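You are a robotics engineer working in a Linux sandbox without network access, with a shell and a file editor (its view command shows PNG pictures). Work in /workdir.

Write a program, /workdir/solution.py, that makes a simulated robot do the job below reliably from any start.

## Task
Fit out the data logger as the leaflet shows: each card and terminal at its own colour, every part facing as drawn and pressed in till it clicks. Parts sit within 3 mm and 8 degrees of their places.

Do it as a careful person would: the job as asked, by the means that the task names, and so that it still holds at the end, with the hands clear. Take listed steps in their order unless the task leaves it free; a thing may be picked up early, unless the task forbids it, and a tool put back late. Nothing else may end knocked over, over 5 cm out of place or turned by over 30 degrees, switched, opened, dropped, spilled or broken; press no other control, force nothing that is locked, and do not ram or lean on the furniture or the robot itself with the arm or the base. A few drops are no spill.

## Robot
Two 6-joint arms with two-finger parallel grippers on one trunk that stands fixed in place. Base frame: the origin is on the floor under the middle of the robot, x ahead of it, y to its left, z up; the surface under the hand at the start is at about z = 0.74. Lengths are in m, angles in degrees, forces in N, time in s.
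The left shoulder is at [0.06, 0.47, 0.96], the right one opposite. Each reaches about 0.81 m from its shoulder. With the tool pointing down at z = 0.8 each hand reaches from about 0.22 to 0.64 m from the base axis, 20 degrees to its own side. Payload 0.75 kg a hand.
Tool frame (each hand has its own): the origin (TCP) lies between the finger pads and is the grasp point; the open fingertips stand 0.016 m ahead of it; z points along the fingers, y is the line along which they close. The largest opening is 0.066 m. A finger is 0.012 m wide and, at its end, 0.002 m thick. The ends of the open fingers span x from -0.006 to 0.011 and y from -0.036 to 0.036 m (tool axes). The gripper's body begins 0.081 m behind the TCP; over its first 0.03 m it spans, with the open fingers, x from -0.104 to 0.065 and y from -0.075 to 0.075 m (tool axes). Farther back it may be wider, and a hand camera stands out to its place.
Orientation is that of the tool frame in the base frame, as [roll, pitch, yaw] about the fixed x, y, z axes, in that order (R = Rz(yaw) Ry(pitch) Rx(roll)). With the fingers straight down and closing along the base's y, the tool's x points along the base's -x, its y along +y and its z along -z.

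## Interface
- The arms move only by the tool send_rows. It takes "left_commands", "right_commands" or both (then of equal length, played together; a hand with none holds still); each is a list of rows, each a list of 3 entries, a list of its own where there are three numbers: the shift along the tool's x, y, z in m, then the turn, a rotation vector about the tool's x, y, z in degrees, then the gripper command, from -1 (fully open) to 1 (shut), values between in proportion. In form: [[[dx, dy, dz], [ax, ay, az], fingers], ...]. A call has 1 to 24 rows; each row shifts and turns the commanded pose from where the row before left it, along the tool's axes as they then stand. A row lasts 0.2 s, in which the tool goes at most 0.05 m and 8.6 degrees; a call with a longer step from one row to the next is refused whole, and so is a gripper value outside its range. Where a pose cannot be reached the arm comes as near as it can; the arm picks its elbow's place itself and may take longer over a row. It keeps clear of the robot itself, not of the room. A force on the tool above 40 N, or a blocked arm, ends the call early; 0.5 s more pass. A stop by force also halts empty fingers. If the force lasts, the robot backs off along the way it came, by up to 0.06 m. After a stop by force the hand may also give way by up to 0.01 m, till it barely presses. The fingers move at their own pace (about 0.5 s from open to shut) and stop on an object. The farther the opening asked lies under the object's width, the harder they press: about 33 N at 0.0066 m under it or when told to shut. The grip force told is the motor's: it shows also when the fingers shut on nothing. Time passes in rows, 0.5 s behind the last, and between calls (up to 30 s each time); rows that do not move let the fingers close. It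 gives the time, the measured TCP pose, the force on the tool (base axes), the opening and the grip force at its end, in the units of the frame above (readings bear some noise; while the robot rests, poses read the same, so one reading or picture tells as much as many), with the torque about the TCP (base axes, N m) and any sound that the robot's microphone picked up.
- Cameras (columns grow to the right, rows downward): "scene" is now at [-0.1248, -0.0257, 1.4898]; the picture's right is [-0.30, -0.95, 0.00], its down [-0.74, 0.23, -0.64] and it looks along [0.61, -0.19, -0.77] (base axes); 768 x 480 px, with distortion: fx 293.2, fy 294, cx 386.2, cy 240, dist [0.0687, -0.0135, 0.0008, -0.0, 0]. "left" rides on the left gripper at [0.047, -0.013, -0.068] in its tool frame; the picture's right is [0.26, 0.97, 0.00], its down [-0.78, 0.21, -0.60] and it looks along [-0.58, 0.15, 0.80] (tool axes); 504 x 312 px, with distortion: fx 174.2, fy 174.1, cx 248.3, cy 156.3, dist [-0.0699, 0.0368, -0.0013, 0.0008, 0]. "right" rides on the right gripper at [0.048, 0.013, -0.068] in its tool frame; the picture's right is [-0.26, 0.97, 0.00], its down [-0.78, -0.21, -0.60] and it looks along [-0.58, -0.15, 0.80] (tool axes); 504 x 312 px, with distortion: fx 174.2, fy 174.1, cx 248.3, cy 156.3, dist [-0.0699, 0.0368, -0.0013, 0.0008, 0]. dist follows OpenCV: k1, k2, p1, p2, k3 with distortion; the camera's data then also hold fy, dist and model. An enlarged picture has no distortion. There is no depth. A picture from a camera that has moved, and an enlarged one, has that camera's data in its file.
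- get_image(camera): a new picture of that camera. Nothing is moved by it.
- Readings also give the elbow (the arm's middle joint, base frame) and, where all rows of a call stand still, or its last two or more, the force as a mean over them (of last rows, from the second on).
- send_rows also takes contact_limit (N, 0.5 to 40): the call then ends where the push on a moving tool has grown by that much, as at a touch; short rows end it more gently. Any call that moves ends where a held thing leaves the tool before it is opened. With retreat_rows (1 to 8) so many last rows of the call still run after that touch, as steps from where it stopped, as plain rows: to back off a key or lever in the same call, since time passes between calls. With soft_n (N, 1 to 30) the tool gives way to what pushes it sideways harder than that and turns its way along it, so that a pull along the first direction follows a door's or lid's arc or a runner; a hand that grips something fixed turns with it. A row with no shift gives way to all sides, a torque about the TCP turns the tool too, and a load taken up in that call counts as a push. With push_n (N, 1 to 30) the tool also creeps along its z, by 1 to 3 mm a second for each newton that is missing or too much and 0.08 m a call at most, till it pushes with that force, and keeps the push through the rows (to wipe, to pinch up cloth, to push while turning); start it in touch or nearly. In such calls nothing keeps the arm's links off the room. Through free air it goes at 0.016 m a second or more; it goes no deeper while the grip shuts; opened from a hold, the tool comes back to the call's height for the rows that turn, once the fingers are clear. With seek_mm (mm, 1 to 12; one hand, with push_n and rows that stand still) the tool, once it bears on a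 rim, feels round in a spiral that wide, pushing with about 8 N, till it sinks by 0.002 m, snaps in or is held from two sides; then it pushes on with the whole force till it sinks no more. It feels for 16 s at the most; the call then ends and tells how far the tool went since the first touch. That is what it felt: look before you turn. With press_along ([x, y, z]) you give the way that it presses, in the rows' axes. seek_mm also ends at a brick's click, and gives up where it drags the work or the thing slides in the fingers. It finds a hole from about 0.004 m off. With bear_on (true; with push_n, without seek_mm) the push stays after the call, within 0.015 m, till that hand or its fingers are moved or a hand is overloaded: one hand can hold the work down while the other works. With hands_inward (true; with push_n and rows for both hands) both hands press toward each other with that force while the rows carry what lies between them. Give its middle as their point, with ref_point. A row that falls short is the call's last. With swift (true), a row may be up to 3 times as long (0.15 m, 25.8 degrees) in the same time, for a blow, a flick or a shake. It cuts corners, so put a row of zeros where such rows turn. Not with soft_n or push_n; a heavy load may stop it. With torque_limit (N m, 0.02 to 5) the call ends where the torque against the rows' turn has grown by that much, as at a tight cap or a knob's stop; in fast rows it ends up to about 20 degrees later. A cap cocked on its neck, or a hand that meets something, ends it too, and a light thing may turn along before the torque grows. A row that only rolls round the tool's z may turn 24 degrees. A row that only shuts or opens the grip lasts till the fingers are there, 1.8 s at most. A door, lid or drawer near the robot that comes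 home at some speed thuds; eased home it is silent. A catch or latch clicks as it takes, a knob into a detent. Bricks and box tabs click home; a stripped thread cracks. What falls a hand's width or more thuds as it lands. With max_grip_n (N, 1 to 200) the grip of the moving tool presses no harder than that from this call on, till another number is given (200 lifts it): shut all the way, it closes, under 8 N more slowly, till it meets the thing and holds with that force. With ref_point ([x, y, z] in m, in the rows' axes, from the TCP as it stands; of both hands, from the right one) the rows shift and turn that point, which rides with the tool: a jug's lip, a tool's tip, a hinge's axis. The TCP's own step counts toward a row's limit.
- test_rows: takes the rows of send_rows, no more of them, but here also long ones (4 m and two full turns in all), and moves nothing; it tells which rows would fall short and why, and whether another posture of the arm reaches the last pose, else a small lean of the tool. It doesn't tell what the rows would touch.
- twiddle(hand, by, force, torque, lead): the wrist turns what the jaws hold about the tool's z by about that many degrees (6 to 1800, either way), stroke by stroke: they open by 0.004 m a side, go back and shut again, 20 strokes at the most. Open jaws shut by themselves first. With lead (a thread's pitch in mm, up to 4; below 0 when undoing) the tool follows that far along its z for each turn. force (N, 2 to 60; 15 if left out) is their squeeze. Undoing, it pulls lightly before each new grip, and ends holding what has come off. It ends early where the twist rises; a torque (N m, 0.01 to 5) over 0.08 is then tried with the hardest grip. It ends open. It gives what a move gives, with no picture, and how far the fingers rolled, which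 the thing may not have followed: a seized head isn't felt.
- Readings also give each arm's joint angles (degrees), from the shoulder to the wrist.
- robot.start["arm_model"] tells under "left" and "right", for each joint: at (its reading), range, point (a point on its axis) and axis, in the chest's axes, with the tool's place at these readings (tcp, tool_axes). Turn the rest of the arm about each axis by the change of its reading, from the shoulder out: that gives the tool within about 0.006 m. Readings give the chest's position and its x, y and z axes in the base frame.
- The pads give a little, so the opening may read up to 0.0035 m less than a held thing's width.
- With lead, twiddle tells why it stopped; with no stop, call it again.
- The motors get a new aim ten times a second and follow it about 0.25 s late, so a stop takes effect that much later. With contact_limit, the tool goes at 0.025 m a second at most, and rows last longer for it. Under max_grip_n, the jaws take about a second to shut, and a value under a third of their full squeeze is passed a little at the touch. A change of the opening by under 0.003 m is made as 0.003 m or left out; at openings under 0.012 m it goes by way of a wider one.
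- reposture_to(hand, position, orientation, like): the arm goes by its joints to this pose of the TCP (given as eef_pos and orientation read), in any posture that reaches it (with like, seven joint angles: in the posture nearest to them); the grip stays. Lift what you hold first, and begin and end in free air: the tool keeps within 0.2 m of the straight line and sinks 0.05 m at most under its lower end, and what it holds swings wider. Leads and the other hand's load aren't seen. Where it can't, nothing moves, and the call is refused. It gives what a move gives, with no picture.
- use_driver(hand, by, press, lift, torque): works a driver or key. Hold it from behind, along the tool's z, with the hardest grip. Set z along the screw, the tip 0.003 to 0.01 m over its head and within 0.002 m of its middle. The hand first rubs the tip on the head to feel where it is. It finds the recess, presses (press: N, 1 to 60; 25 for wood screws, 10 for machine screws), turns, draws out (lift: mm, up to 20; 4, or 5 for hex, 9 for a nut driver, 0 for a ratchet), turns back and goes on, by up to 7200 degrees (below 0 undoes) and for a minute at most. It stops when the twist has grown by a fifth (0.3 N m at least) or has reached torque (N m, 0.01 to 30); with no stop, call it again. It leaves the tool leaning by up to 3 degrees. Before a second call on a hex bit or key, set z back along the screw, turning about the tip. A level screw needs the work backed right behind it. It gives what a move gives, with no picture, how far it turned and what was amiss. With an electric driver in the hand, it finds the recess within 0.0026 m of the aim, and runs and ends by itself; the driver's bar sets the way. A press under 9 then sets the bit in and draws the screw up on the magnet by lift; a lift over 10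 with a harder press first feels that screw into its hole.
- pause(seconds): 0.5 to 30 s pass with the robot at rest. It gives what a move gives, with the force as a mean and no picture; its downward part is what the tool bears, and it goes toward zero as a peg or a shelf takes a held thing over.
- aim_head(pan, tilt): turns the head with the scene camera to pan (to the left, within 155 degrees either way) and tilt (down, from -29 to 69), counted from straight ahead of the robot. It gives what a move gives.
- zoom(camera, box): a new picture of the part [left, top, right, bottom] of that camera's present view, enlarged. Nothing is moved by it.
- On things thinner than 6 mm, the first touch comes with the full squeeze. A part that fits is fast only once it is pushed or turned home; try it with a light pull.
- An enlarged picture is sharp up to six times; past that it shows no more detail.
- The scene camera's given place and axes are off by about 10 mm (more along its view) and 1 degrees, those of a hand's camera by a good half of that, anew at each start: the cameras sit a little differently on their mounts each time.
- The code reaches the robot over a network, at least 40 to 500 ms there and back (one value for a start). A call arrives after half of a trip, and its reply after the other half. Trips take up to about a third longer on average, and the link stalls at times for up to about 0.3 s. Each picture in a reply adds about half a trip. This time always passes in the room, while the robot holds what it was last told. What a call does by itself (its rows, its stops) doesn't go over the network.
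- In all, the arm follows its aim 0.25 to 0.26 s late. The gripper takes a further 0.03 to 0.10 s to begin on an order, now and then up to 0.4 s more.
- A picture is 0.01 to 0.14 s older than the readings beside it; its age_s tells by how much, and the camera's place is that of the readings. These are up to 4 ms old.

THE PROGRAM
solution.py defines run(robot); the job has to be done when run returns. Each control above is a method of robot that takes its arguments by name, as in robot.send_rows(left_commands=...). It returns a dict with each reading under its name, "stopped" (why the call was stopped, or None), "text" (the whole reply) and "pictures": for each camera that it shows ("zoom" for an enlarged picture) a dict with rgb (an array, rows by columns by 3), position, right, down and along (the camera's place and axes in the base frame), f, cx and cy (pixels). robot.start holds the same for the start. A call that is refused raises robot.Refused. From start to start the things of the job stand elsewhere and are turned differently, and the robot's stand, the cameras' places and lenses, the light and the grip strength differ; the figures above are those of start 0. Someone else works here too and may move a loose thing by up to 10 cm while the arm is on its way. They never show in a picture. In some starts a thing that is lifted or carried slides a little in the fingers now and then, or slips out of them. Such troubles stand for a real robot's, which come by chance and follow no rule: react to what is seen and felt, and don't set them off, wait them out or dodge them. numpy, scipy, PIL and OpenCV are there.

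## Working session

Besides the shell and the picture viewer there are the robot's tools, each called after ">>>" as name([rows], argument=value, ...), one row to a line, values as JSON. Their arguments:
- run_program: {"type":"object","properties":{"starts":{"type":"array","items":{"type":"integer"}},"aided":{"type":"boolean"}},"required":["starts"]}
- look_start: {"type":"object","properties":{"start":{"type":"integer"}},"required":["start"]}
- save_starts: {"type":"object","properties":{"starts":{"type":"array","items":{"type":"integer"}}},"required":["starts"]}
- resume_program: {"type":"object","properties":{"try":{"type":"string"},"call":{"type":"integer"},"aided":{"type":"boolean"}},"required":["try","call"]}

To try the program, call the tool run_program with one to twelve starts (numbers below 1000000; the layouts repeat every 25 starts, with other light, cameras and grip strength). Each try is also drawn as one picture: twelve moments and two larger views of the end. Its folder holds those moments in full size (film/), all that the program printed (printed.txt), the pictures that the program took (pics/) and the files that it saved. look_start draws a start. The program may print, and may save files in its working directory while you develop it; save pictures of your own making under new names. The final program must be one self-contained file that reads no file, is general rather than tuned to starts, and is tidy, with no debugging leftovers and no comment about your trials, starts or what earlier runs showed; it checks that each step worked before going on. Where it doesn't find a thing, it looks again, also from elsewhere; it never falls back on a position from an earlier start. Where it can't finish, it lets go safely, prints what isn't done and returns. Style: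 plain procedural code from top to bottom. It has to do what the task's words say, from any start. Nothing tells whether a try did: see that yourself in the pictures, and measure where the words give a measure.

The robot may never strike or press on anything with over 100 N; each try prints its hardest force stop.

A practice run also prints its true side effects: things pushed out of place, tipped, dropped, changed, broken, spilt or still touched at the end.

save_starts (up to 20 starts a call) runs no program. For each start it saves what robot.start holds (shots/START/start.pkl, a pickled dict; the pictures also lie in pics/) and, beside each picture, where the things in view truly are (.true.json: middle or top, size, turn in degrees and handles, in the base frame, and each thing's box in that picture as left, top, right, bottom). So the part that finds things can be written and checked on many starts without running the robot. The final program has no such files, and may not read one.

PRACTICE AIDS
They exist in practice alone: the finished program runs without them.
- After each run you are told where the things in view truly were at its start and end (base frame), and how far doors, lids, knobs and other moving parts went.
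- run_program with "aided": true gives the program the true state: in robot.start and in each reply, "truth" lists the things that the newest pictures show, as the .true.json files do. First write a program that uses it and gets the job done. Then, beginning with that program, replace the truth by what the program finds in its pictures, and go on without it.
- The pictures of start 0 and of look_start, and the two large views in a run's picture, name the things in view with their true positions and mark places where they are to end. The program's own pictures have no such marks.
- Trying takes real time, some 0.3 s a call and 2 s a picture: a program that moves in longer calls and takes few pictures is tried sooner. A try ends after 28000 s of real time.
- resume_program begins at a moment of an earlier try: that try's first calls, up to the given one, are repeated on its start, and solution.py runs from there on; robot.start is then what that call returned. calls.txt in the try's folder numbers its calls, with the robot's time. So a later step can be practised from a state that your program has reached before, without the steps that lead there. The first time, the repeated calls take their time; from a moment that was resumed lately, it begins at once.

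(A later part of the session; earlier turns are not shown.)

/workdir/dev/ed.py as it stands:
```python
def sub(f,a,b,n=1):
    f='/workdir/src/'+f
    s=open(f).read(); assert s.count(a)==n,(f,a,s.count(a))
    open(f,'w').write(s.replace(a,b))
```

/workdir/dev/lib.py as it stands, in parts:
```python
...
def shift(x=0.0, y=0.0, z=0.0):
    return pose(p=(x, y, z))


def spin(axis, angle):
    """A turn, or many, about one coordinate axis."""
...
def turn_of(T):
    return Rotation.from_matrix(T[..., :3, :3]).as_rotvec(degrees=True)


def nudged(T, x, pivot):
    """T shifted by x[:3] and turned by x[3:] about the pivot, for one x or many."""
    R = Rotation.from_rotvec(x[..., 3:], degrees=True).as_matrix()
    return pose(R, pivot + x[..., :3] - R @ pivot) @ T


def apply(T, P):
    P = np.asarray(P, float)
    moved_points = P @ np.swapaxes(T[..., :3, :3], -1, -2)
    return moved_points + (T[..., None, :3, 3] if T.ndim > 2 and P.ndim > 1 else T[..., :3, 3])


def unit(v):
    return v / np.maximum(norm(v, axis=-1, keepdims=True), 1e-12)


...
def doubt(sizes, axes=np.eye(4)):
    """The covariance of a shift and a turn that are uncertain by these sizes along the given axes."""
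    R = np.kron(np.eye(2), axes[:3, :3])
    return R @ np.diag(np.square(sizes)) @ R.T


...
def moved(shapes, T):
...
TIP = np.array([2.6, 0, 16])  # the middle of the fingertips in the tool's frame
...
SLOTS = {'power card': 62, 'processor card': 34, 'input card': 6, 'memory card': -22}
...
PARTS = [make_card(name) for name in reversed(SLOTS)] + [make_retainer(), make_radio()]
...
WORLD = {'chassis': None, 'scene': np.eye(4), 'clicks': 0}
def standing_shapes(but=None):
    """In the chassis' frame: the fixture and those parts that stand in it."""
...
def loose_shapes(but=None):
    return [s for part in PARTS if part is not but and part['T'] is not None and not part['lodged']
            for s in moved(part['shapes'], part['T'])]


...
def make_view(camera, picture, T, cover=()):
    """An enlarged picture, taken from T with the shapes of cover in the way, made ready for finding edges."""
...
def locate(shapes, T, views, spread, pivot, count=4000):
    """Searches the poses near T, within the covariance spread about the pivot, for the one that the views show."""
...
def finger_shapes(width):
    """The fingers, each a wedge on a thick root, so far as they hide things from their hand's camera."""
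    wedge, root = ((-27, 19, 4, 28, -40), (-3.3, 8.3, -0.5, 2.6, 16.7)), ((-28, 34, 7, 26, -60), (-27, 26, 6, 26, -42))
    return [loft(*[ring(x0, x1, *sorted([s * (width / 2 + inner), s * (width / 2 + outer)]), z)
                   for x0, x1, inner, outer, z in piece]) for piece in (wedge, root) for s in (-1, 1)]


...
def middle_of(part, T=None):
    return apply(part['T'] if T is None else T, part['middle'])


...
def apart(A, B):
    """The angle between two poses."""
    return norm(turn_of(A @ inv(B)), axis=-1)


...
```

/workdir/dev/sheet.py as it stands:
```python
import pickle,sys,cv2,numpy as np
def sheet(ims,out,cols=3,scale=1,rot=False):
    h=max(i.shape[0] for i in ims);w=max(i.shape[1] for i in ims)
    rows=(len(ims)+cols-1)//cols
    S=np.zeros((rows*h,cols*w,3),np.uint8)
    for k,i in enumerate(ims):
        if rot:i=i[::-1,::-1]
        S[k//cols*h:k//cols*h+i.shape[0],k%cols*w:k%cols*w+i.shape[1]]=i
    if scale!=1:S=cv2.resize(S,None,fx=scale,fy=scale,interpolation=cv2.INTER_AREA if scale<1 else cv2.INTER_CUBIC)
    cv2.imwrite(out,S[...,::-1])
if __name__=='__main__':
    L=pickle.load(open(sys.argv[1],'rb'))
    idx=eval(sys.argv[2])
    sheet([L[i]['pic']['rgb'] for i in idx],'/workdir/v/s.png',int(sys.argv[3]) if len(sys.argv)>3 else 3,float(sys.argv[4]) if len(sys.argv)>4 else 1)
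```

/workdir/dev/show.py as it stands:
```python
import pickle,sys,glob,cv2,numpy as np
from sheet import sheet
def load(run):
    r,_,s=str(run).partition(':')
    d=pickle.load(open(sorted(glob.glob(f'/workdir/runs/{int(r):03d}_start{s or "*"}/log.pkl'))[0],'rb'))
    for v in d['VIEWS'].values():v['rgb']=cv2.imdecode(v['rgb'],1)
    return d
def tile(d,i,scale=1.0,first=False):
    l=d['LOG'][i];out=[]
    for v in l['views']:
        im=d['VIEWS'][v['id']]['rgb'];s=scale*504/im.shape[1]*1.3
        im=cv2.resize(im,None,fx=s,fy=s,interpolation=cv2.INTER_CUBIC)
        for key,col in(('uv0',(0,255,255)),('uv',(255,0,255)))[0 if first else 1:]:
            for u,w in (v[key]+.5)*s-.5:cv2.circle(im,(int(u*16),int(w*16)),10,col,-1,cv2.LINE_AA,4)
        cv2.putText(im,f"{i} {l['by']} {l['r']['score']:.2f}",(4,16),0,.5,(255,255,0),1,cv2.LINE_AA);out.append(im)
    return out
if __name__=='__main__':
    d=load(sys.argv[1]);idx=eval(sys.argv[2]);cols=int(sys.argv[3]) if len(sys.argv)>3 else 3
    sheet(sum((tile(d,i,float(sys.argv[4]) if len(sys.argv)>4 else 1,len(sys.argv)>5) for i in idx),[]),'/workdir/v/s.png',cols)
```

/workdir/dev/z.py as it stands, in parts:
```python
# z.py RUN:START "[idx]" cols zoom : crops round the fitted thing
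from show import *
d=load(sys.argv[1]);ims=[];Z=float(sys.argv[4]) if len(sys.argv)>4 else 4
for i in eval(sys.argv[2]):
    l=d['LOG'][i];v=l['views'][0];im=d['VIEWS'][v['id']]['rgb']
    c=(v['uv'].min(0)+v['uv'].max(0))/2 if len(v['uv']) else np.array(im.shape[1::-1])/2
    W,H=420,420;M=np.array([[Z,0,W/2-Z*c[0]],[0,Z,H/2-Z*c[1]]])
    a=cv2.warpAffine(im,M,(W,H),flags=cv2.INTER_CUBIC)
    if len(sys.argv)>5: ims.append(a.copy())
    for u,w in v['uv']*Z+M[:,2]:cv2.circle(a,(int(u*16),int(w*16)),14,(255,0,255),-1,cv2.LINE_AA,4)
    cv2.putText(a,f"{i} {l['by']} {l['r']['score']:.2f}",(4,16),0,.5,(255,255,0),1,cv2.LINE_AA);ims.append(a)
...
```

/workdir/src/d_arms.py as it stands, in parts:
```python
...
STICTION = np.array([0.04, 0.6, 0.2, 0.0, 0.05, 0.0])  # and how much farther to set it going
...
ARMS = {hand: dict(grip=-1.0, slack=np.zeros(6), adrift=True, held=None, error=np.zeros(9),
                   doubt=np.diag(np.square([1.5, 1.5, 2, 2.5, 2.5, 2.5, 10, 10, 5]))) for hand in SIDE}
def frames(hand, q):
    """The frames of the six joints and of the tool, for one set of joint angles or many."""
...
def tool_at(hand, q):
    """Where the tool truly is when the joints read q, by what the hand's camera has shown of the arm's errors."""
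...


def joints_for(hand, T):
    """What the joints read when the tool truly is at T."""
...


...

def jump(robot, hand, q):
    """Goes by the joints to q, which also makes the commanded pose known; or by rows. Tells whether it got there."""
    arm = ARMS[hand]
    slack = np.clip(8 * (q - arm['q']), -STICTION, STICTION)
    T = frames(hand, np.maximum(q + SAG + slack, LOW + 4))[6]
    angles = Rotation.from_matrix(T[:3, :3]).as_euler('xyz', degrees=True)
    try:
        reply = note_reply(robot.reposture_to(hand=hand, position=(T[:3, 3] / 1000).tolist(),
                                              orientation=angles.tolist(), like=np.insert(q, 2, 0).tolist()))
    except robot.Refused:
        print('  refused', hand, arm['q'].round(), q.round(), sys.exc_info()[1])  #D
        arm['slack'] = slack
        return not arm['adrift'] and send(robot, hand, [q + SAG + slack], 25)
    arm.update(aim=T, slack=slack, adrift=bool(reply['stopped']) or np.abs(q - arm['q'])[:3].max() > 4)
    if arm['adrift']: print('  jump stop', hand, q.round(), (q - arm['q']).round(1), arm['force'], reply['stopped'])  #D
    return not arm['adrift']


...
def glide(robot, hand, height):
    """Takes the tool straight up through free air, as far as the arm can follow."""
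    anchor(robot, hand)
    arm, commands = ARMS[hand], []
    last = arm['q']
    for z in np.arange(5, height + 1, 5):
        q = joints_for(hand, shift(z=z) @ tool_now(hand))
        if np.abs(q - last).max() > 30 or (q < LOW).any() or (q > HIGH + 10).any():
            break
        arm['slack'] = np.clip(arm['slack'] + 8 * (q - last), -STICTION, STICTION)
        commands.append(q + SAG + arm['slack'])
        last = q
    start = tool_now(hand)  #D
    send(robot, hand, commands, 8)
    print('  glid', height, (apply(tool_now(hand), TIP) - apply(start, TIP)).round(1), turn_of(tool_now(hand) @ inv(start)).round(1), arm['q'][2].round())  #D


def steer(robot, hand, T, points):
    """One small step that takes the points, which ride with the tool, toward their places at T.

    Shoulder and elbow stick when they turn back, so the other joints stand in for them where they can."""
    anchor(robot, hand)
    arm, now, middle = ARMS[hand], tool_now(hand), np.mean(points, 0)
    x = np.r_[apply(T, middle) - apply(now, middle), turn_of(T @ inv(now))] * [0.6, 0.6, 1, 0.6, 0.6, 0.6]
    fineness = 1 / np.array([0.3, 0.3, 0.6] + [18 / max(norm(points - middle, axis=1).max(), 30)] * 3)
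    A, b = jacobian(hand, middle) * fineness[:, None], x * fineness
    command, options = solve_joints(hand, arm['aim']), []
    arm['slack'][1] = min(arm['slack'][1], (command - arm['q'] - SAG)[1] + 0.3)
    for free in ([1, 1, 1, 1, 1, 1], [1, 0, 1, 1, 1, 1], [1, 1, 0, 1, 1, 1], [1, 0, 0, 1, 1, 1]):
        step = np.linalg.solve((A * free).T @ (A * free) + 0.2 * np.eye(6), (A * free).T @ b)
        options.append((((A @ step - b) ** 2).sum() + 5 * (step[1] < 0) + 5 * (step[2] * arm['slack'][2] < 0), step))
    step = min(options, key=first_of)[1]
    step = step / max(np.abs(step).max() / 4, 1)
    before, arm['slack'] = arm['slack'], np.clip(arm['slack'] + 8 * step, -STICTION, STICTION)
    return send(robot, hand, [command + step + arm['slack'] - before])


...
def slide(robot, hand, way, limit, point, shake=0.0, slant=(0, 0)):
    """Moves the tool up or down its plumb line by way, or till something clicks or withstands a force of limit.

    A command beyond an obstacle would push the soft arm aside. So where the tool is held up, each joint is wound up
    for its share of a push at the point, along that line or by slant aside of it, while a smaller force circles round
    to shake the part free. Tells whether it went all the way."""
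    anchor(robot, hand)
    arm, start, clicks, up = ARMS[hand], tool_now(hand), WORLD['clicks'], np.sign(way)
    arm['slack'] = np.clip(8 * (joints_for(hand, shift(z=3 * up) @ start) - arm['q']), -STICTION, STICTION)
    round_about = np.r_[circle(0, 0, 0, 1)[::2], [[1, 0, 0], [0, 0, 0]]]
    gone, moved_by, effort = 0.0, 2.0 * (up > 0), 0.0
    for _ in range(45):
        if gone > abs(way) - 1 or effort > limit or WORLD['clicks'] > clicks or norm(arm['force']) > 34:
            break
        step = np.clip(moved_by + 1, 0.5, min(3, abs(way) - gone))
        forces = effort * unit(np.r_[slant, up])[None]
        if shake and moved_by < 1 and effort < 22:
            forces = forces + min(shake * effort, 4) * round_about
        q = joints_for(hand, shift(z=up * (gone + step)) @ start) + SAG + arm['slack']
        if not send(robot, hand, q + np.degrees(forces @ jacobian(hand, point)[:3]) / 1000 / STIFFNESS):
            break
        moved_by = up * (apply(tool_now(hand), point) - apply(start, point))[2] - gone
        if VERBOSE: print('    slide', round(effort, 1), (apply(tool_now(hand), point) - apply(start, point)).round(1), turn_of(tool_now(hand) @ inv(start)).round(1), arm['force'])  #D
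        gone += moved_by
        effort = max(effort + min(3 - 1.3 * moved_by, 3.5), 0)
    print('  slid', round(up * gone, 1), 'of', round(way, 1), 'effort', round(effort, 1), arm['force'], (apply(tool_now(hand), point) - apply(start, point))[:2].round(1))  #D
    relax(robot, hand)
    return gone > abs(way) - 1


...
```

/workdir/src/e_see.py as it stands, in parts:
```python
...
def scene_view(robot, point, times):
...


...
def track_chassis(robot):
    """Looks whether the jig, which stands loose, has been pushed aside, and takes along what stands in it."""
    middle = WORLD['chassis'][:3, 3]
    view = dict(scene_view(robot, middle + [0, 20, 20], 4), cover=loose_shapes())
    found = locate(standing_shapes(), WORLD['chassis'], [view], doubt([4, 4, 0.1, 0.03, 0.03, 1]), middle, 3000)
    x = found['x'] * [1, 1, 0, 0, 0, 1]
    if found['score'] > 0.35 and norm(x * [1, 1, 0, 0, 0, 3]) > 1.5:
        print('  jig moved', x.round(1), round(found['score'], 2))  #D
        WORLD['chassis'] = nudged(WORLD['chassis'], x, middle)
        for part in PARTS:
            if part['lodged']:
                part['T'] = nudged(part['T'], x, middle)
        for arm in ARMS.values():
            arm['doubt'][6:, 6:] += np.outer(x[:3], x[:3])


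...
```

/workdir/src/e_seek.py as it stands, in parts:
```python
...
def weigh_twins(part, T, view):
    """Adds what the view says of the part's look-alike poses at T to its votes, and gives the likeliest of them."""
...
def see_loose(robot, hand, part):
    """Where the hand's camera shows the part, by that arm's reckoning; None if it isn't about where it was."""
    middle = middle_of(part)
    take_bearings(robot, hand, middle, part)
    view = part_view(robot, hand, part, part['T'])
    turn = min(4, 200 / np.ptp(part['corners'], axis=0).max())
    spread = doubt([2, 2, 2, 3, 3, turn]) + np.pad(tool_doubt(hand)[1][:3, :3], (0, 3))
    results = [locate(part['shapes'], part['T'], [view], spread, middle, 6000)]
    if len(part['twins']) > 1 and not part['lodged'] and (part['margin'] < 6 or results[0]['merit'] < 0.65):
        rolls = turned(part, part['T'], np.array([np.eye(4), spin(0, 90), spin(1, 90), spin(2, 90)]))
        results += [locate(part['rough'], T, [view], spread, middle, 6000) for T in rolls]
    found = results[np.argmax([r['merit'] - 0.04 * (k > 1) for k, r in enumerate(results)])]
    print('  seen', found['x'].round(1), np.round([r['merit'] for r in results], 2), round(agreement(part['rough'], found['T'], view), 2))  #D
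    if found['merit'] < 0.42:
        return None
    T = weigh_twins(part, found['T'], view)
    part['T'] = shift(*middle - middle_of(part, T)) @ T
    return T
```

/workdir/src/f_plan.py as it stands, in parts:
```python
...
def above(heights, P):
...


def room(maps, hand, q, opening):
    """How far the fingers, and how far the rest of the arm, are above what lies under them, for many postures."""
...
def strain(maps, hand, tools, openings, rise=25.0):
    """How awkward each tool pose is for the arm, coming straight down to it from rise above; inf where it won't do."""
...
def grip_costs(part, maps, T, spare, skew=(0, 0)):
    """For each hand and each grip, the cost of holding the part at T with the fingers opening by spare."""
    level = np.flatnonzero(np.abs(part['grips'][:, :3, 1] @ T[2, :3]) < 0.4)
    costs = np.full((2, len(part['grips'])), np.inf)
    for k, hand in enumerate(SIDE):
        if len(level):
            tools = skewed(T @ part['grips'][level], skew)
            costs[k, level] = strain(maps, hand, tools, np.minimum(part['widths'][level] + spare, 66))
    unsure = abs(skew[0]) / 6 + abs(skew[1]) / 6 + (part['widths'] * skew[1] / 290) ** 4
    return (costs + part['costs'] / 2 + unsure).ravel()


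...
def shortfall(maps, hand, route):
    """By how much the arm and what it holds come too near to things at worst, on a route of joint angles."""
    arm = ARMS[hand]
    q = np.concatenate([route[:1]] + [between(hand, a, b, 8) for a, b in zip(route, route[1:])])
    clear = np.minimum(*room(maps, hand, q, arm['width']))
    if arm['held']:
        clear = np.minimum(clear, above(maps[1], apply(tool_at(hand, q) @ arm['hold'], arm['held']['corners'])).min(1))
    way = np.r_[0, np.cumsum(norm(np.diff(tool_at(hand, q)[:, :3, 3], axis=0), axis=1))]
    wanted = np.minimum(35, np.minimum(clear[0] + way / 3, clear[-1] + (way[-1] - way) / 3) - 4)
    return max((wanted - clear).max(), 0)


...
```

```bash
cd /workdir/src; PYTHONPATH=../dev python3 - <<'E'
from ed import sub
# A: view cost
sub('f_plan.py','''    """For each hand and each grip, the cost of holding the part at T with the fingers opening by spare."""
''','''    """For each hand and each grip, the cost of holding the part at T with the fingers opening by spare.

    The hand's camera sees too little of the part if it looks straight down or nearly level."""
''')
sub('f_plan.py','''            costs[k, level] = strain(maps, hand, tools, np.minimum(part['widths'][level] + spare, 66))
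''','''            sight = np.degrees(np.arccos(tools[:, 2, :3] @ unit(ARMS[hand]['mount'][:3, 3] - TIP)))
            costs[k, level] = strain(maps, hand, tools, np.minimum(part['widths'][level] + spare, 66))
            costs[k, level] += np.maximum((22 - sight) / 10, (sight - 60) / 14).clip(0) ** 2
''')
# B: slack
sub('d_arms.py','''def jump(robot, hand, q):''','''def slack_for(hand, q, step, slack=0.0):
    """How far the command must lead the joints at q for that step. The shoulder sticks the more the more it lifts."""
    F = frames(hand, q)
    lifting = max(norm((F[4] - F[0])[:2, 3]) - 270, 0) / 385
    return np.clip(slack + 8 * step, -STICTION - [0, lifting, 0, 0, 0, 0], STICTION)


def jump(robot, hand, q):''')
sub('d_arms.py',"slack = np.clip(8 * (q - arm['q']), -STICTION, STICTION)","slack = slack_for(hand, q, q - arm['q'])")
sub('d_arms.py',"arm['slack'] = np.clip(arm['slack'] + 8 * (q - last), -STICTION, STICTION)","arm['slack'] = slack_for(hand, q, q - last, arm['slack'])")
sub('d_arms.py',"np.clip(arm['slack'] + 8 * step, -STICTION, STICTION)","slack_for(hand, arm['q'], step, arm['slack'])")
sub('d_arms.py',"arm['slack'] = np.clip(8 * (joints_for(hand, shift(z=3 * up) @ start) - arm['q']), -STICTION, STICTION)","arm['slack'] = slack_for(hand, arm['q'], joints_for(hand, shift(z=3 * up) @ start) - arm['q'])")
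# G: route clearance
sub('f_plan.py','''    """By how much the arm and what it holds come too near to things at worst, on a route of joint angles."""
''','''    """By how much the arm and what it holds come too near to things at worst, on a route of joint angles.

    Passing close beside a tall thing counts for a little."""
''')
sub('f_plan.py','''    clear = np.minimum(*room(maps, hand, q, arm['width']))
    if arm['held']:
        clear = np.minimum(clear, above(maps[1], apply(tool_at(hand, q) @ arm['hold'], arm['held']['corners'])).min(1))
    way = np.r_[0, np.cumsum(norm(np.diff(tool_at(hand, q)[:, :3, 3], axis=0), axis=1))]
    wanted = np.minimum(35, np.minimum(clear[0] + way / 3, clear[-1] + (way[-1] - way) / 3) - 4)
    return max((wanted - clear).max(), 0)
''','''    tools, points = tool_at(hand, q), TIP[None]
    if arm['held']:
        points = apply(arm['hold'], np.linspace(arm['held']['middle'], arm['held']['corners'][::3], 4).reshape(-1, 3))
    near, far = (above(heights, apply(tools, points)).min(1) for heights in maps[1:])
    clear = np.array([np.min([*room(maps, hand, q, arm['width'])] + [near] * bool(arm['held']), 0), far])
    way = np.r_[0, np.cumsum(norm(np.diff(tools[:, :3, 3], axis=0), axis=1))]
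    wanted = np.minimum([[35], [10]], np.minimum(clear[:, :1] + way / 3, clear[:, -1:] + (way[-1] - way) / 3) - 4)
    return (wanted - clear).max(1).clip(0) @ [1, 0.1]
''')
# H: jig tracking
sub('e_see.py','''    """Looks whether the jig, which stands loose, has been pushed aside, and takes along what stands in it."""
    middle = WORLD['chassis'][:3, 3]
    view = dict(scene_view(robot, middle + [0, 20, 20], 4), cover=loose_shapes())
    found = locate(standing_shapes(), WORLD['chassis'], [view], doubt([4, 4, 0.1, 0.03, 0.03, 1]), middle, 3000)
    x = found['x'] * [1, 1, 0, 0, 0, 1]
    if found['score'] > 0.35 and norm(x * [1, 1, 0, 0, 0, 3]) > 1.5:
        print('  jig moved', x.round(1), round(found['score'], 2))  #D
        WORLD['chassis'] = nudged(WORLD['chassis'], x, middle)
        for part in PARTS:
            if part['lodged']:
                part['T'] = nudged(part['T'], x, middle)
        for arm in ARMS.values():
            arm['doubt'][6:, 6:] += np.outer(x[:3], x[:3])
''','''    """Looks whether the jig, which stands loose, has been pushed aside, and takes along what is on it."""
    before = WORLD['chassis']
    middle = before[:3, 3]
    view = dict(scene_view(robot, middle + [0, 20, 20], 4), cover=loose_shapes())
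    found = dict(T=before, score=0.0)
    for way, turn, count in ((4, 1, 3000), (35, 5, 25000), (4, 1, 3000)):
        if found['score'] < 0.45:
            found = locate(standing_shapes(), found['T'], [view], doubt([way, way, 0.1, 0.03, 0.03, turn]), middle, count)
    x = np.r_[(found['T'] - before)[:2, 3], 0, 0, 0, turn_of(found['T'] @ inv(before))[2]]
    if found['score'] > 0.35 and norm(x * [1, 1, 0, 0, 0, 3]) > 1.5:
        print('  jig moved', x.round(1), round(found['score'], 2))  #D
        WORLD['chassis'] = nudged(before, x, middle)
        for part in PARTS:
            if part['T'] is not None and (np.abs(apply(inv(before), middle_of(part))[:2] + [8, 0]) < [120, 300]).all():
                part['T'] = nudged(part['T'], x, middle)
        for arm in ARMS.values():
            arm['doubt'][6:, 6:] += np.outer(x[:3], x[:3]) / max(norm(x[:3]) / 5, 1) ** 2
''')
E
./build.sh; cat ../dev/p1.py; cd ..; python3 dev/z.py 27:8 "[364,366]" 2 5 raw
```

```text
unused globals ['make_card', 'make_terminal']
from s2 import *
R={}
for k in (0,1):R.update(pickle.load(open(f's2_{k}.pkl','rb')))
C0=None
for r,s in [x for x in SETS if x[1] in eval(sys.argv[1])]:
    C=WORLD['chassis']=load(r,s)['WORLD']['chassis']
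    ARMS['left']['error'][6:]=ARMS['right']['error'][6:]=C[:3,3]-[543,{0:-45,3:-45,5:-45,8:-45,7:-95}.get(s,5),748]
    for p,y in zip(PARTS[:4],(222,142,262,182)):p.update(T=C@shift(y=y),lodged=True)
    for p in PARTS[4:]:p.update(T=R[s,p['name']][0],lodged=False)
    print('start',s,C[:3,3])
    for p in PARTS:
        out=[]
        for k in range(5):
            t=time.time();m=plan(p,[])
            if m is None: out.append('NONE');break
            hand,g,sk,place=m; home=norm(C@np.array(p['homes'])-place,axis=(1,2)).min()<1
            a,b=skewed(p['T']@p['grips'][g],sk),place@p['grips'][g]
            out.append(f"{hand[0]} w{p['widths'][g]:.0f} sk{sk} sh {joints_for(hand,a)[1]:.0f}>{joints_for(hand,b)[1]:.0f} lean {np.degrees(np.arccos(-a[2,2])):.0f}>{np.degrees(np.arccos(-b[2,2])):.0f} el {joints_for(hand,a)[2]:.0f}>{joints_for(hand,b)[2]:.0f} {time.time()-t:.0f}s")
            p['T']=place;p['lodged']=seat_of(p,place) is not None
            if home:break
        p.update(T=C@p['homes'][0],lodged=True)
        print('  ',p['name'][:9],' | '.join(out),flush=True)
```

View /workdir/v/s.png

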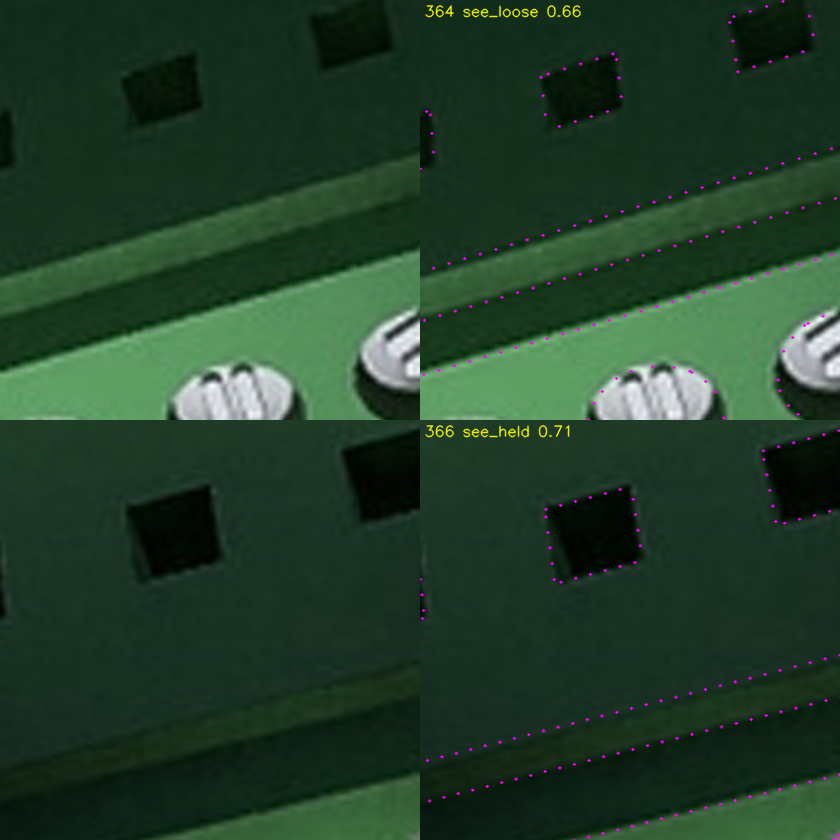

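```bash
cd /workdir; python3 dev/z.py 27:8 "[364,366]" 2 1.6 raw; cat dev/hp.py
```

```text
# hp.py RUN:START from to : pose of the held part against its home before/after each see_held
from show import *
from lib import *
np.set_printoptions(precision=1,suppress=True,linewidth=200)
d=load(sys.argv[1])
for i in range(int(sys.argv[2]),int(sys.argv[3])):
    l=d['LOG'][i]
    if l['by']=='take_bearings': C=l['T'];print(i,'bearings',l['r']['x'],round(l['r']['score'],2))
    if l['by']=='see_held':
        p=[p for p in PARTS if p['name']==l['part']][0]
        H=min((C@h for h in p['homes']),key=lambda H:apart(H,l['T']))
        f=lambda T:np.r_[T[:3,3]-H[:3,3],turn_of(T@inv(H))]
        print(i,'  held',f(l['T']),'->',f(l['r']['T']),round(l['r']['score'],2))
```

View /workdir/v/s.png

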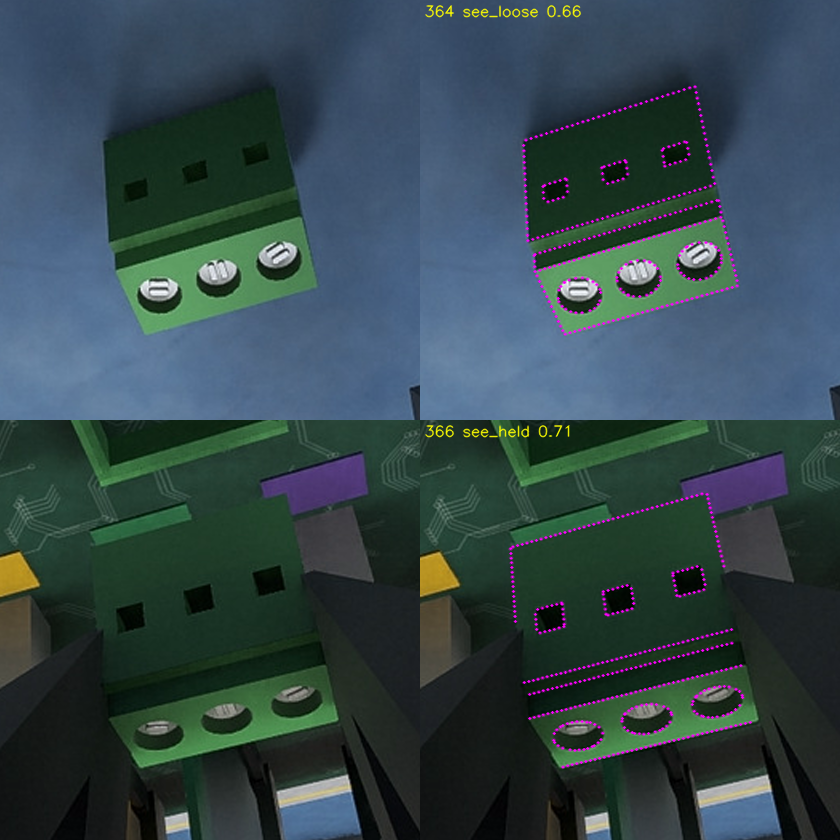

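```bash
cd /workdir/dev; cat > rs.py <<'E'
# rs.py RUN : pick error along the sight against the gap under the part
from show import *
from lib import *
np.set_printoptions(precision=1,suppress=True,linewidth=200)
PN={p['name']:p for p in PARTS}
def mkview(d,l):
    v=d['VIEWS'][l['views'][0]['id']]
    T=l['views'][0]['T']
    cover=moved(finger_shapes(v['width']),T@inv(v['mount']))
    return make_view(v['camera'],v,T,cover)
def picks(run):
  for f in sorted(glob.glob('/workdir/runs/%03d_*/log.pkl'%run)):
    s=f.split('start')[1].split('/')[0]; d=load(f'{run}:{s}'); L=d['LOG']
    i=0
    while i<len(L):
        if L[i]['by']=='see_loose':
            j=i
            while j<len(L) and L[j]['by']=='see_loose': j+=1
            k=j
            while k<len(L) and L[k]['by']=='take_bearings': k+=1
            if k<len(L) and L[k]['by']=='see_held':
                m=k
                while m<len(L) and L[m]['by']=='see_held': m+=1
                yield s,d,i,L[i:j],L[k:m]
            i=j
        else: i+=1
if __name__=='__main__':
  for s,d,i,seen,held in picks(int(sys.argv[1])):
    p=PN[seen[0]['part']]
    if p['name'] in SLOTS: continue
    n=np.argmax([r['r']['merit']-0.04*(k>1) for k,r in enumerate(seen)])
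    T=seen[n]['r']['T']; eye=seen[0]['views'][0]['T'][:3,3]
    H=max(held,key=lambda l:l['r']['score'])['r']['T']
    tw=min(T@p['twins'],key=lambda P:apart(P,seen[0]['T']))
    D=inv(held[0]['T'])@H
    e=middle_of(p,tw@D)-middle_of(p,tw); sight=unit(middle_of(p,T)-eye)
    low=apply(T,p['corners'])[:,2].min(); x=middle_of(p,T)
    surf=748 if x[0]>415 and abs(x[1])<300 else 740
    full=locate(p['shapes'],tw,[mkview(d,seen[0])],doubt([2,2,2,3,3,3]),x,1500)
    up=np.abs(T[2,:3]).max()
    print(s,i,p['name'][:6],'n',n,'th %.0f'%np.degrees(np.arccos(-sight[2])),'tilt %.1f'%np.degrees(np.arccos(min(up,1))),'e',e,'along %.1f'%(e@sight),'rest %.1f'%((x[2]-surf-(x[2]-apply(min((shift(*x)@spin(2,a)@r for r in p['rests'] for a in (0,)),key=lambda R:-abs(R[2,:3]@T[2,:3])),p['middle'])[2])*-1)/-sight[2]),'low %.1f'%((low-surf)/-sight[2]),'full %.1f'%((middle_of(p,full['T'])-x)@sight),round(full['score'],2))
E
python3 rs.py 27
```

```text
2 485 card r n 0 th 3 tilt 2.2 e [-0.4 -0.  -0.4] along 0.4 rest -3.5 low -6.3 full 0.0 0.76
2 490 card r n 0 th 62 tilt 3.9 e [-0.3 -2.8 -1.8] along 3.3 rest 3.1 low 0.5 full -1.7 0.63
2 506 radio  n 0 th 17 tilt 0.6 e [ 0.1 -0.1 -0.3] along 0.3 rest 0.4 low 0.2 full 0.0 0.66
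2 511 radio  n 0 th 50 tilt 0.6 e [-0.  -0.  -0.5] along 0.3 rest -13.8 low -14.0 full 0.3 0.61
2 523 two wa n 0 th 9 tilt 0.5 e [ 1.  -0.  -2.1] along 2.3 rest 0.4 low 0.3 full 0.0 0.64
2 533 two wa n 1 th 8 tilt 0.6 e [ 0.2 -0.3  0.8] along -0.8 rest -0.4 low -0.4 full -2.1 0.57
2 556 three  n 5 th 54 tilt 0.9 e [-4.4  1.1  0.1] along -2.2 rest -1.4 low -1.8 full 0.9 0.68
2 570 three  n 1 th 6 tilt 0.6 e [ 0.9 -1.6  2.9] along -3.0 rest 0.5 low 0.4 full -2.4 0.56
2 640 three  n 0 th 38 tilt 0.7 e [-0.1  0.4  0.2] along -0.4 rest 0.9 low 0.8 full -0.0 0.66
2 651 four w n 1 th 12 tilt 4.0 e [1.  0.1 0.7] along -0.5 rest 1.6 low 0.7 full 0.2 0.58
2 662 four w n 1 th 5 tilt 2.6 e [-0.1 -1.6  2.5] along -2.6 rest -0.3 low -0.7 full -3.2 0.6
2 724 four w n 1 th 41 tilt 6.3 e [-0.1  0.4  1.5] along -1.3 rest 9.7 low 8.5 full -1.1 0.63
3 91 radio  n 0 th 19 tilt 2.9 e [ 0.9 -1.3 -0.7] along 0.4 rest -7.2 low -7.9 full -0.0 0.75
3 171 card r n 0 th 12 tilt 2.0 e [ 0.6  0.5 -0.9] along 0.7 rest 3.0 low 2.2 full 0.0 0.82
3 177 card r n 0 th 67 tilt 0.7 e [0.1 0.1 1. ] along -0.2 rest 3.1 low 1.5 full -0.0 0.79
3 186 radio  n 0 th 5 tilt 1.7 e [-0.   0.  -0.4] along 0.4 rest 1.0 low 0.5 full -0.0 0.72
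3 197 two wa n 0 th 48 tilt 0.9 e [-1.2  3.3  0.1] along 2.5 rest -2.4 low -2.7 full 0.1 0.72
3 204 two wa n 1 th 4 tilt 1.1 e [ 0.5 -1.5  0.6] along -0.6 rest -0.6 low -0.8 full -1.6 0.69
3 220 three  n 0 th 14 tilt 1.7 e [-1.7  0.1 -0.4] along 0.0 rest 1.4 low 1.0 full -0.0 0.76
3 227 three  n 1 th 8 tilt 3.2 e [-1.1 -0.4  2.7] along -2.9 rest 2.1 low 1.5 full -2.0 0.62
3 243 four w n 0 th 52 tilt 0.6 e [4.  3.5 0.9] along -3.7 rest 13.1 low 12.8 full 0.0 0.68
3 260 four w n 1 th 11 tilt 0.2 e [-0.  -0.7  6.3] along -6.3 rest -5.3 low -5.4 full -7.2 0.62
4 164 card r n 0 th 8 tilt 3.4 e [-0.3  0.2  1.1] along -1.0 rest 1.5 low -0.5 full -0.2 0.86
4 170 card r n 0 th 66 tilt 0.4 e [ 0.1 -0.7 -0.4] along 0.8 rest 3.3 low 1.9 full -0.1 0.75
4 209 card r n 0 th 68 tilt 0.5 e [0.2 0.4 0.1] along -0.3 rest 5.7 low 5.0 full -0.0 0.76
4 218 radio  n 0 th 20 tilt 0.4 e [-0.1  0.  -1.1] along 1.0 rest 0.4 low 0.2 full 0.0 0.63
4 223 radio  n 0 th 7 tilt 1.9 e [-0.2  0.7 -0.2] along 0.1 rest -2.9 low -3.5 full 0.0 0.71
4 235 two wa n 0 th 12 tilt 2.1 e [ 1.  -0.2 -0.7] along 0.9 rest 0.2 low -0.2 full -0.1 0.73
4 243 two wa n 0 th 7 tilt 0.7 e [-0.1  3.8 -7.1] along 7.5 rest -1.0 low -1.1 full -0.0 0.62
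4 322 two wa n 0 th 34 tilt 0.6 e [-0.1  1.2  0.5] along -1.0 rest 0.1 low -0.0 full 0.1 0.64
4 338 three  n 5 th 55 tilt 0.9 e [-0.6  0.5 -0.5] along 0.8 rest 3.1 low 2.8 full 0.3 0.68
4 351 three  n 2 th 4 tilt 0.7 e [0.7 0.2 3.6] along -3.6 rest -1.3 low -1.4 full -4.2 0.51
4 420 three  n 0 th 43 tilt 0.5 e [0.  0.7 0.5] along -0.9 rest 2.7 low 2.5 full -0.0 0.68
4 431 four w n 1 th 13 tilt 4.0 e [-0.2 -0.6  0.6] along -0.5 rest 0.7 low -0.5 full 0.0 0.55
4 442 four w n 0 th 5 tilt 7.3 e [-0.2 -1.3  0.8] along -0.9 rest 2.1 low 0.3 full -0.0 0.65
5 260 card r n 0 th 43 tilt 1.4 e [-0.  -1.5  3.1] along -2.9 rest -17.9 low -20.4 full -0.1 0.83
5 272 card r n 0 th 27 tilt 5.2 e [0.5 0.5 1. ] along -0.8 rest 28.3 low 25.6 full -0.6 0.74
6 129 card r n 0 th 8 tilt 2.0 e [ 0.4 -0.2 -1.2] along 1.1 rest -1.1 low -3.0 full 0.0 0.87
6 134 card r n 0 th 66 tilt 1.4 e [-0.3 -0.   0. ] along -0.0 rest -4.8 low -5.5 full -0.1 0.59
6 166 radio  n 0 th 19 tilt 0.9 e [-0.5  0.6 -4.9] along 4.4 rest -0.5 low -0.7 full 0.1 0.66
6 173 radio  n 0 th 49 tilt 0.8 e [-0.   2.5 -1.6] along 2.9 rest 2.5 low 2.4 full -0.0 0.69
6 186 two wa n 1 th 11 tilt 1.7 e [-0.3 -0.2  1. ] along -1.0 rest -0.3 low -0.6 full -1.1 0.68
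6 198 two wa n 0 th 12 tilt 0.6 e [ 0.1 -0.9 -0.9] along 0.7 rest -0.4 low -0.5 full -0.0 0.63
6 231 three  n 0 th 9 tilt 1.4 e [-3.   1.4  0.1] along 0.3 rest 1.0 low 0.8 full -0.1 0.77
6 239 three  n 2 th 4 tilt 1.5 e [ 0.8 -1.   4.3] along -4.4 rest -2.4 low -2.7 full -3.7 0.59
6 305 three  n 1 th 37 tilt 2.8 e [ 0.   1.4 -2.4] along 1.1 rest 3.5 low 3.2 full 0.1 0.61
6 321 four w n 0 th 21 tilt 1.4 e [-0.4 -0.3 -3.3] along 3.0 rest 1.8 low 1.3 full -0.0 0.68
6 328 four w n 1 th 12 tilt 1.4 e [0.2 0.1 1.5] along -1.5 rest 0.0 low -0.4 full -0.8 0.65
6 339 four w n 0 th 5 tilt 7.7 e [ 0.1 -1.5 -0.6] along 0.5 rest 3.4 low 1.5 full -0.8 0.61
8 158 card r n 0 th 10 tilt 0.5 e [ 0.8 -0.2 -1.3] along 1.2 rest 1.1 low 1.1 full -0.1 0.88
8 165 card r n 0 th 66 tilt 0.5 e [0.4 0.7 0.5] along 0.5 rest 6.0 low 4.7 full -0.4 0.83
8 188 radio  n 0 th 49 tilt 1.2 e [1.  0.9 0.3] along 0.9 rest -15.9 low -16.2 full -0.0 0.71
8 204 two wa n 0 th 53 tilt 0.5 e [ 1.7  8.1 -0.8] along -4.8 rest 3.0 low 2.8 full -0.0 0.77
8 279 two wa n 1 th 7 tilt 0.7 e [ 0.9 -1.1  1.1] along -1.2 rest -1.4 low -1.5 full -1.6 0.61
8 300 three  n 2 th 50 tilt 0.9 e [-1.7  0.6  1.1] along -2.2 rest 0.3 low -0.0 full -2.0 0.64
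8 311 three  n 0 th 4 tilt 6.9 e [ 0.9  0.7 -7.8] along 7.7 rest 4.0 low 2.6 full 0.0 0.61
8 364 three  n 0 th 36 tilt 0.6 e [-0.2  0.3 -0.6] along 0.7 rest 1.2 low 1.1 full 0.1 0.63
8 376 four w n 6 th 51 tilt 0.9 e [ 0.8 -0.2 -0.7] along 0.7 rest 1.5 low 1.0 full 0.3 0.69
8 392 four w n 1 th 12 tilt 2.1 e [ 0.1  0.1 -0.7] along 0.7 rest 0.3 low -0.2 full -1.3 0.63
8 403 four w n 1 th 8 tilt 5.9 e [ 0.5 -0.1  5.1] along -5.0 rest -6.8 low -8.3 full -7.2 0.57
```

```bash
cd /workdir/src; PYTHONPATH=../dev python3 - <<'E'
from ed import sub
sub('e_seek.py','''    T = weigh_twins(part, found['T'], view)
    part['T'] = shift''','''    T = weigh_twins(part, found['T'], view)
    if len(part['twins']) > 1:
        T = locate(part['shapes'], T, [view], doubt([2, 2, 2, 2, 2, 2]), middle_of(part, T), 1500)['T']
    part['T'] = shift''')
E
cd ..; cat dev/pr.sh; grep -n -- '-- call' runs/027_start2/printed.txt | head -22; dev/pr.sh 027_start2 | grep -n -- '-- call' | head -20
```

```text
#!/bin/bash
# pr.sh RUNDIR from to : compact log
grep -v "^    sink\|^    feel\|^    slide\|travel\|bearings\|chassis alone\|twins\|  held\|^   *\.$" /workdir/runs/$1/printed.txt | sed -e 's/; the commanded pose is now the measured one//; s/stopped in row [0-9]* (\(left\|right\) hand): //; s/  */ /g; s/\[ /[/g; s/ \]/]/g' | cut -c1-150 | sed -n "${2:-1},${3:-9999}p"
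34:-- call 30 cpu 50
128:-- call 121 cpu 53
251:-- call 240 cpu 58
551:-- call 518 cpu 72
809:-- call 742 cpu 88
819:-- call 752 cpu 90
828:-- call 763 cpu 92
842:-- call 781 cpu 120
929:-- call 861 cpu 124
940:-- call 874 cpu 127
950:-- call 884 cpu 129
978:-- call 925 cpu 170
990:-- call 940 cpu 174
1000:-- call 949 cpu 177
1010:-- call 958 cpu 179
1027:-- call 975 cpu 183
1038:-- call 987 cpu 185
1042:-- call 991 cpu 186
1135:-- call 1075 cpu 191
1173:-- call 1118 cpu 193
1253:-- call 1197 cpu 196
1280:-- call 1222 cpu 197
23:-- call 30 cpu 50
41:-- call 121 cpu 53
65:-- call 240 cpu 58
107:-- call 518 cpu 72
144:-- call 742 cpu 88
150:-- call 752 cpu 90
156:-- call 763 cpu 92
166:-- call 781 cpu 120
184:-- call 861 cpu 124
191:-- call 874 cpu 127
197:-- call 884 cpu 129
211:-- call 925 cpu 170
218:-- call 940 cpu 174
224:-- call 949 cpu 177
230:-- call 958 cpu 179
239:-- call 975 cpu 183
245:-- call 987 cpu 185
248:-- call 991 cpu 186
266:-- call 1075 cpu 191
278:-- call 1118 cpu 193
```

```bash
cd /workdir; dev/pr.sh 027_start2 125 252
```

```text
 misfit [3.8 17.1] [0.7 -2.6 1.7]
 slid 11.8 of 10.6 effort 0 [3. -3.7 -1.2] [3. -0.1]
 glid 10 [-0.9 0.7 4.] [0.4 0.4 -0.1] 42.0
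 misfit [7.8 31.5] [-0.2 -4.8 1.1]
 misfit [7.5 32.1] [-0.4 -4.3 1.2]
 misfit [7.6 32.9] [-0.5 -4.3 1.3]
 misfit [2.8 32.1] [0.6 -3.3 -0.6]
 misfit [0.9 21.6] [-0.5 -0.5 0.2]
 slid 7.2 of 6.3 effort 0 [0.8 -1.2 -1.5] [1. -1.]
 glid 10 [-0.8 0.4 0.8] [0.2 0.2 0.1] 31.0
 misfit [1.1 28.] [-0.5 -0.6 0.2]
 misfit [4.1 16.7] [0.6 -4.3 1.]
 slid 11.7 of 9.6 effort 0.3 [-6.1 7.7 -1.1] [0.1 -0.9]
 glid 10 [-3. 2.7 0.5] [1. 1.1 0.1] 17.0
 misfit [3.5 33.9] [0.4 -5.8 0.2]
 misfit [1.8 15.] [-1.6 -4.4 0.4]
 sunk to [2.5 14.7] [-2.9 1.2 27.]
 slid -0.3 of -22.4 effort 23.7 [-7. 3.3 13.2] [0.4 -0.4]
 glid 35 [-8. 8.6 -13.4] [2.6 2.6 0.2] 20.0
-- call 742 cpu 88
 [231] [232] scores processor card [0.57]
 found processor card 0.57 [578.3 57. 817.7] [-10. -6. 0.] False inf
 plan processor card 3.8 1.5 (0, 0) home
 left tips [-18. 0. 62.] closing [0. 1. 0.] along [0.67 -0.13 -0.73] [0.59 0.01 -0.81] x up -0.66
 [235] seen [0.8 0.7 5. 1. -0.9 -1.6] [0.31] 0.31
-- call 752 cpu 90
 [236] [237] scores processor card [0.56]
 found processor card 0.56 [579.9 57.2 816.2] [-10. -6. 0.] False inf
 plan processor card 4.7 3.2 (0, 0) home
 left tips [-8. 0. 62.] closing [0. -1. 0.] along [0.75 -0.12 -0.65] [0.67 0.01 -0.74] x up 0.74
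 [240] seen [-8.3 4.7 -0.8 -1.4 -5.9 1.1] [0.27] 0.2
-- call 763 cpu 92
 [241] [242] scores processor card [0.56]
 found processor card 0.56 [579.8 57.2 816.3] [-10. -6. 0.] False inf
 [245] scores processor card [0.25]
 scores processor card [0.03]
 scores processor card [0.27 0.35 0.19 0.38 0.28 0.14 0.29 0.21 0.31 0.16 0.26 0.22 0.07 0.05]
 scores processor card [0.41 0.26 0.18 0.16 0.26 0.16 0.18 0.19 0.27 0.08 0.29 0.27 0.26 0.15]
 found processor card 0.43 [661.7 11.7 764.8] [10. -88. 96.] False inf
 plan processor card inf inf (0, 0) home
== power card
-- call 781 cpu 120
 [309] [310] scores power card [0.74]
 found power card 0.74 [541.8 195.9 796.6] [-0. 0. 0.] True inf
 plan power card 1.3 0.4 (0, 0) home
 left tips [-1. 0. 62.] closing [0. -1. 0.] along [0.5 0. -0.87] [0.5 0.01 -0.87] x up 0.5
 [313] seen [-0.7 -0.1 0.9 0.4 0.5 0.1] [0.71] 0.73
 at grip [0.7 -0.1 0.7] [0.5 0.7 0.5]
 gripped 12.9 of 14
 slid 27.2 of 27.7 effort 2.9 [5. -3.5 -3.] [0.7 0.2]
 glid 15 [-1.9 0.9 9.4] [0.2 0.5 -0.] 86.0
 misfit [2.3 56.6] [-0.7 0.1 -0.4]
 misfit [1.8 30.3] [0.7 1.1 0.4]
 misfit [1.9 13.2] [0.7 2.3 0.2]
 sunk to [1.6 13.2] [0.9 -0.4 10.1]
 heard snap
 slid -14.4 of -21.5 effort 8.3 [-3.6 3.2 11.2] [0.1 -0.1]
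 glid 35 [-1.6 2. 24.2] [0.5 0.5 0.1] 44.0
== processor card
-- call 861 cpu 124
 [320] [321] scores processor card [0.07]
 scores processor card [0.62 0.62]
 found processor card 0.62 [581.9 41.9 816.1] [10. -6. -1.] False inf
 plan processor card 16.3 5.6 (0, 10) [546. 156. 748.]
 left tips [-12. 0. 66.] closing [1. 0. -0.] along [0.07 -0.52 -0.85] [0.01 -0.67 -0.74] x up -0.52
 [329] seen [-13.8 -14.7 7.8 -1.2 -0.4 -0.6] [0.3] 0.36
-- call 874 cpu 127
 [330] [331] scores processor card [0.57]
 found processor card 0.57 [581.6 42. 816.3] [10. -6. -1.] False inf
 plan processor card 16.2 5.7 (0, -10) [546. 156. 748.]
 left tips [-12. 0. 66.] closing [-1. 0. 0.] along [0.08 -0.43 -0.9] [0.01 -0.59 -0.81] x up 0.43
 [334] seen [-9.5 -2.8 -2.4 1.5 -2.7 1.7] [0.27] 0.28
-- call 884 cpu 129
 [335] [336] scores processor card [0.54]
 found processor card 0.54 [581.8 42. 816.3] [11. -6. -1.] False inf
 [339] scores processor card [0.41]
 scores processor card [0. 0.52 0.4]
 scores processor card [0.15 0. 0.1 0.1 0.33 0.2 0.11 0.13 0.28 0.22 0.17 0.23 0.11 0.1]
 scores processor card [0.23 0.22 0.28 0.28 0.26 0.3 0.18 0.2 0.12 0.1 0.29 0.27 0.26 0.2]
 found processor card 0.52 [575.5 24.4 817.6] [9. -6. -1.] False inf
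 plan processor card 23.6 14.8 (15, 32) [546. 156. 748.]
 left tips [-1. 0. 62.] closing [0. -1. 0.] along [0.58 0.13 -0.8] [0.5 0.01 -0.87] x up 0.58
 [406] seen [-9.2 -2. 2.4 -6.7 -2.5 2.6] [0.47] 0.07
 at grip [6.9 4.4 34.] [0.7 0. 0.5]
 width 26.200000000000003
 glid 40 [-0.3 1.4 28.] [0.7 0.7 -0.] 51.0
-- call 925 cpu 170
 [407] [408] scores processor card [0.]
 scores processor card [0.6 0.59]
 found processor card 0.6 [579.7 46. 817.1] [5. -8. -0.] False inf
 [415] scores processor card [0.46]
 scores processor card [0. 0.55 0.24]
 found processor card 0.55 [560.6 42.2 833.8] [4. -8. -0.] True inf
-- call 940 cpu 174
 [423] [424] scores processor card [0.67]
 found processor card 0.67 [578.4 45.9 818.4] [5. -8. -0.] False inf
 plan processor card 13.3 6.8 (0, 0) home
 left tips [-12. 0. 66.] closing [1. 0. -0.] along [0.11 -0.52 -0.85] [0.01 -0.59 -0.81] x up -0.51
 [428] seen [-16.2 -8.5 7.2 -0.7 -0.5 1.8] [0.28] 0.39
-- call 949 cpu 177
 [429] [430] scores processor card [0.57]
 found processor card 0.57 [580. 46. 817.] [5. -8. -0.] False inf
 plan processor card 15.5 8.8 (0, 0) home
 left tips [-12. 0. 66.] closing [1. 0. -0.] along [0.12 -0.51 -0.85] [0.01 -0.59 -0.81] x up -0.51
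 [434] seen [-17.3 -11. 9.6 -2. -0.7 2.7] [0.25] 0.36
-- call 958 cpu 179
 [435] [436] scores processor card [0.57]
 found processor card 0.57 [580.1 46. 817.] [5. -9. -0.] False inf
 [439] scores processor card [0.47]
 scores processor card [0. 0.55 0.19]
 found processor card 0.55 [574.2 28.5 818.9] [4. -8. -0.] False inf
 plan processor card 22.4 11.7 (-15, -10) [546. 156. 748.]
 left tips [-12. 0. 66.] closing [-1. 0. 0.] along [0.1 -0.61 -0.79] [0.01 -0.67 -0.74] x up 0.6
 [448] seen [-8.1 -6.3 2.3 -0.7 1.1 0.5] [0.39] 0.3
-- call 975 cpu 183
 [449] [450] scores processor card [0.]
 scores processor card [0.58 0.59]
 found processor card 0.59 [566. 48.7 830.4] [0. -8. 1.] True inf
 [457] scores processor card [0.58]
 found processor card 0.58 [559.2 46.9 835.6] [-1. -8. 1.] True inf
-- call 987 cpu 185
 [459] [460] scores processor card [0.66]
 found processor card 0.66 [559.3 48.2 836.5] [0. -8. 1.] True inf
-- call 991 cpu 186
 [462] [463] scores processor card [0.67]
 found processor card 0.67 [558.9 48.2 836.9] [0. -8. 1.] True inf
 plan processor card 3.8 1.5 (0, 0) home
 left tips [-18. 0. 62.] closing [0. 1. 0.] along [0.69 0.01 -0.72] [0.59 0.01 -0.81] x up -0.69
```

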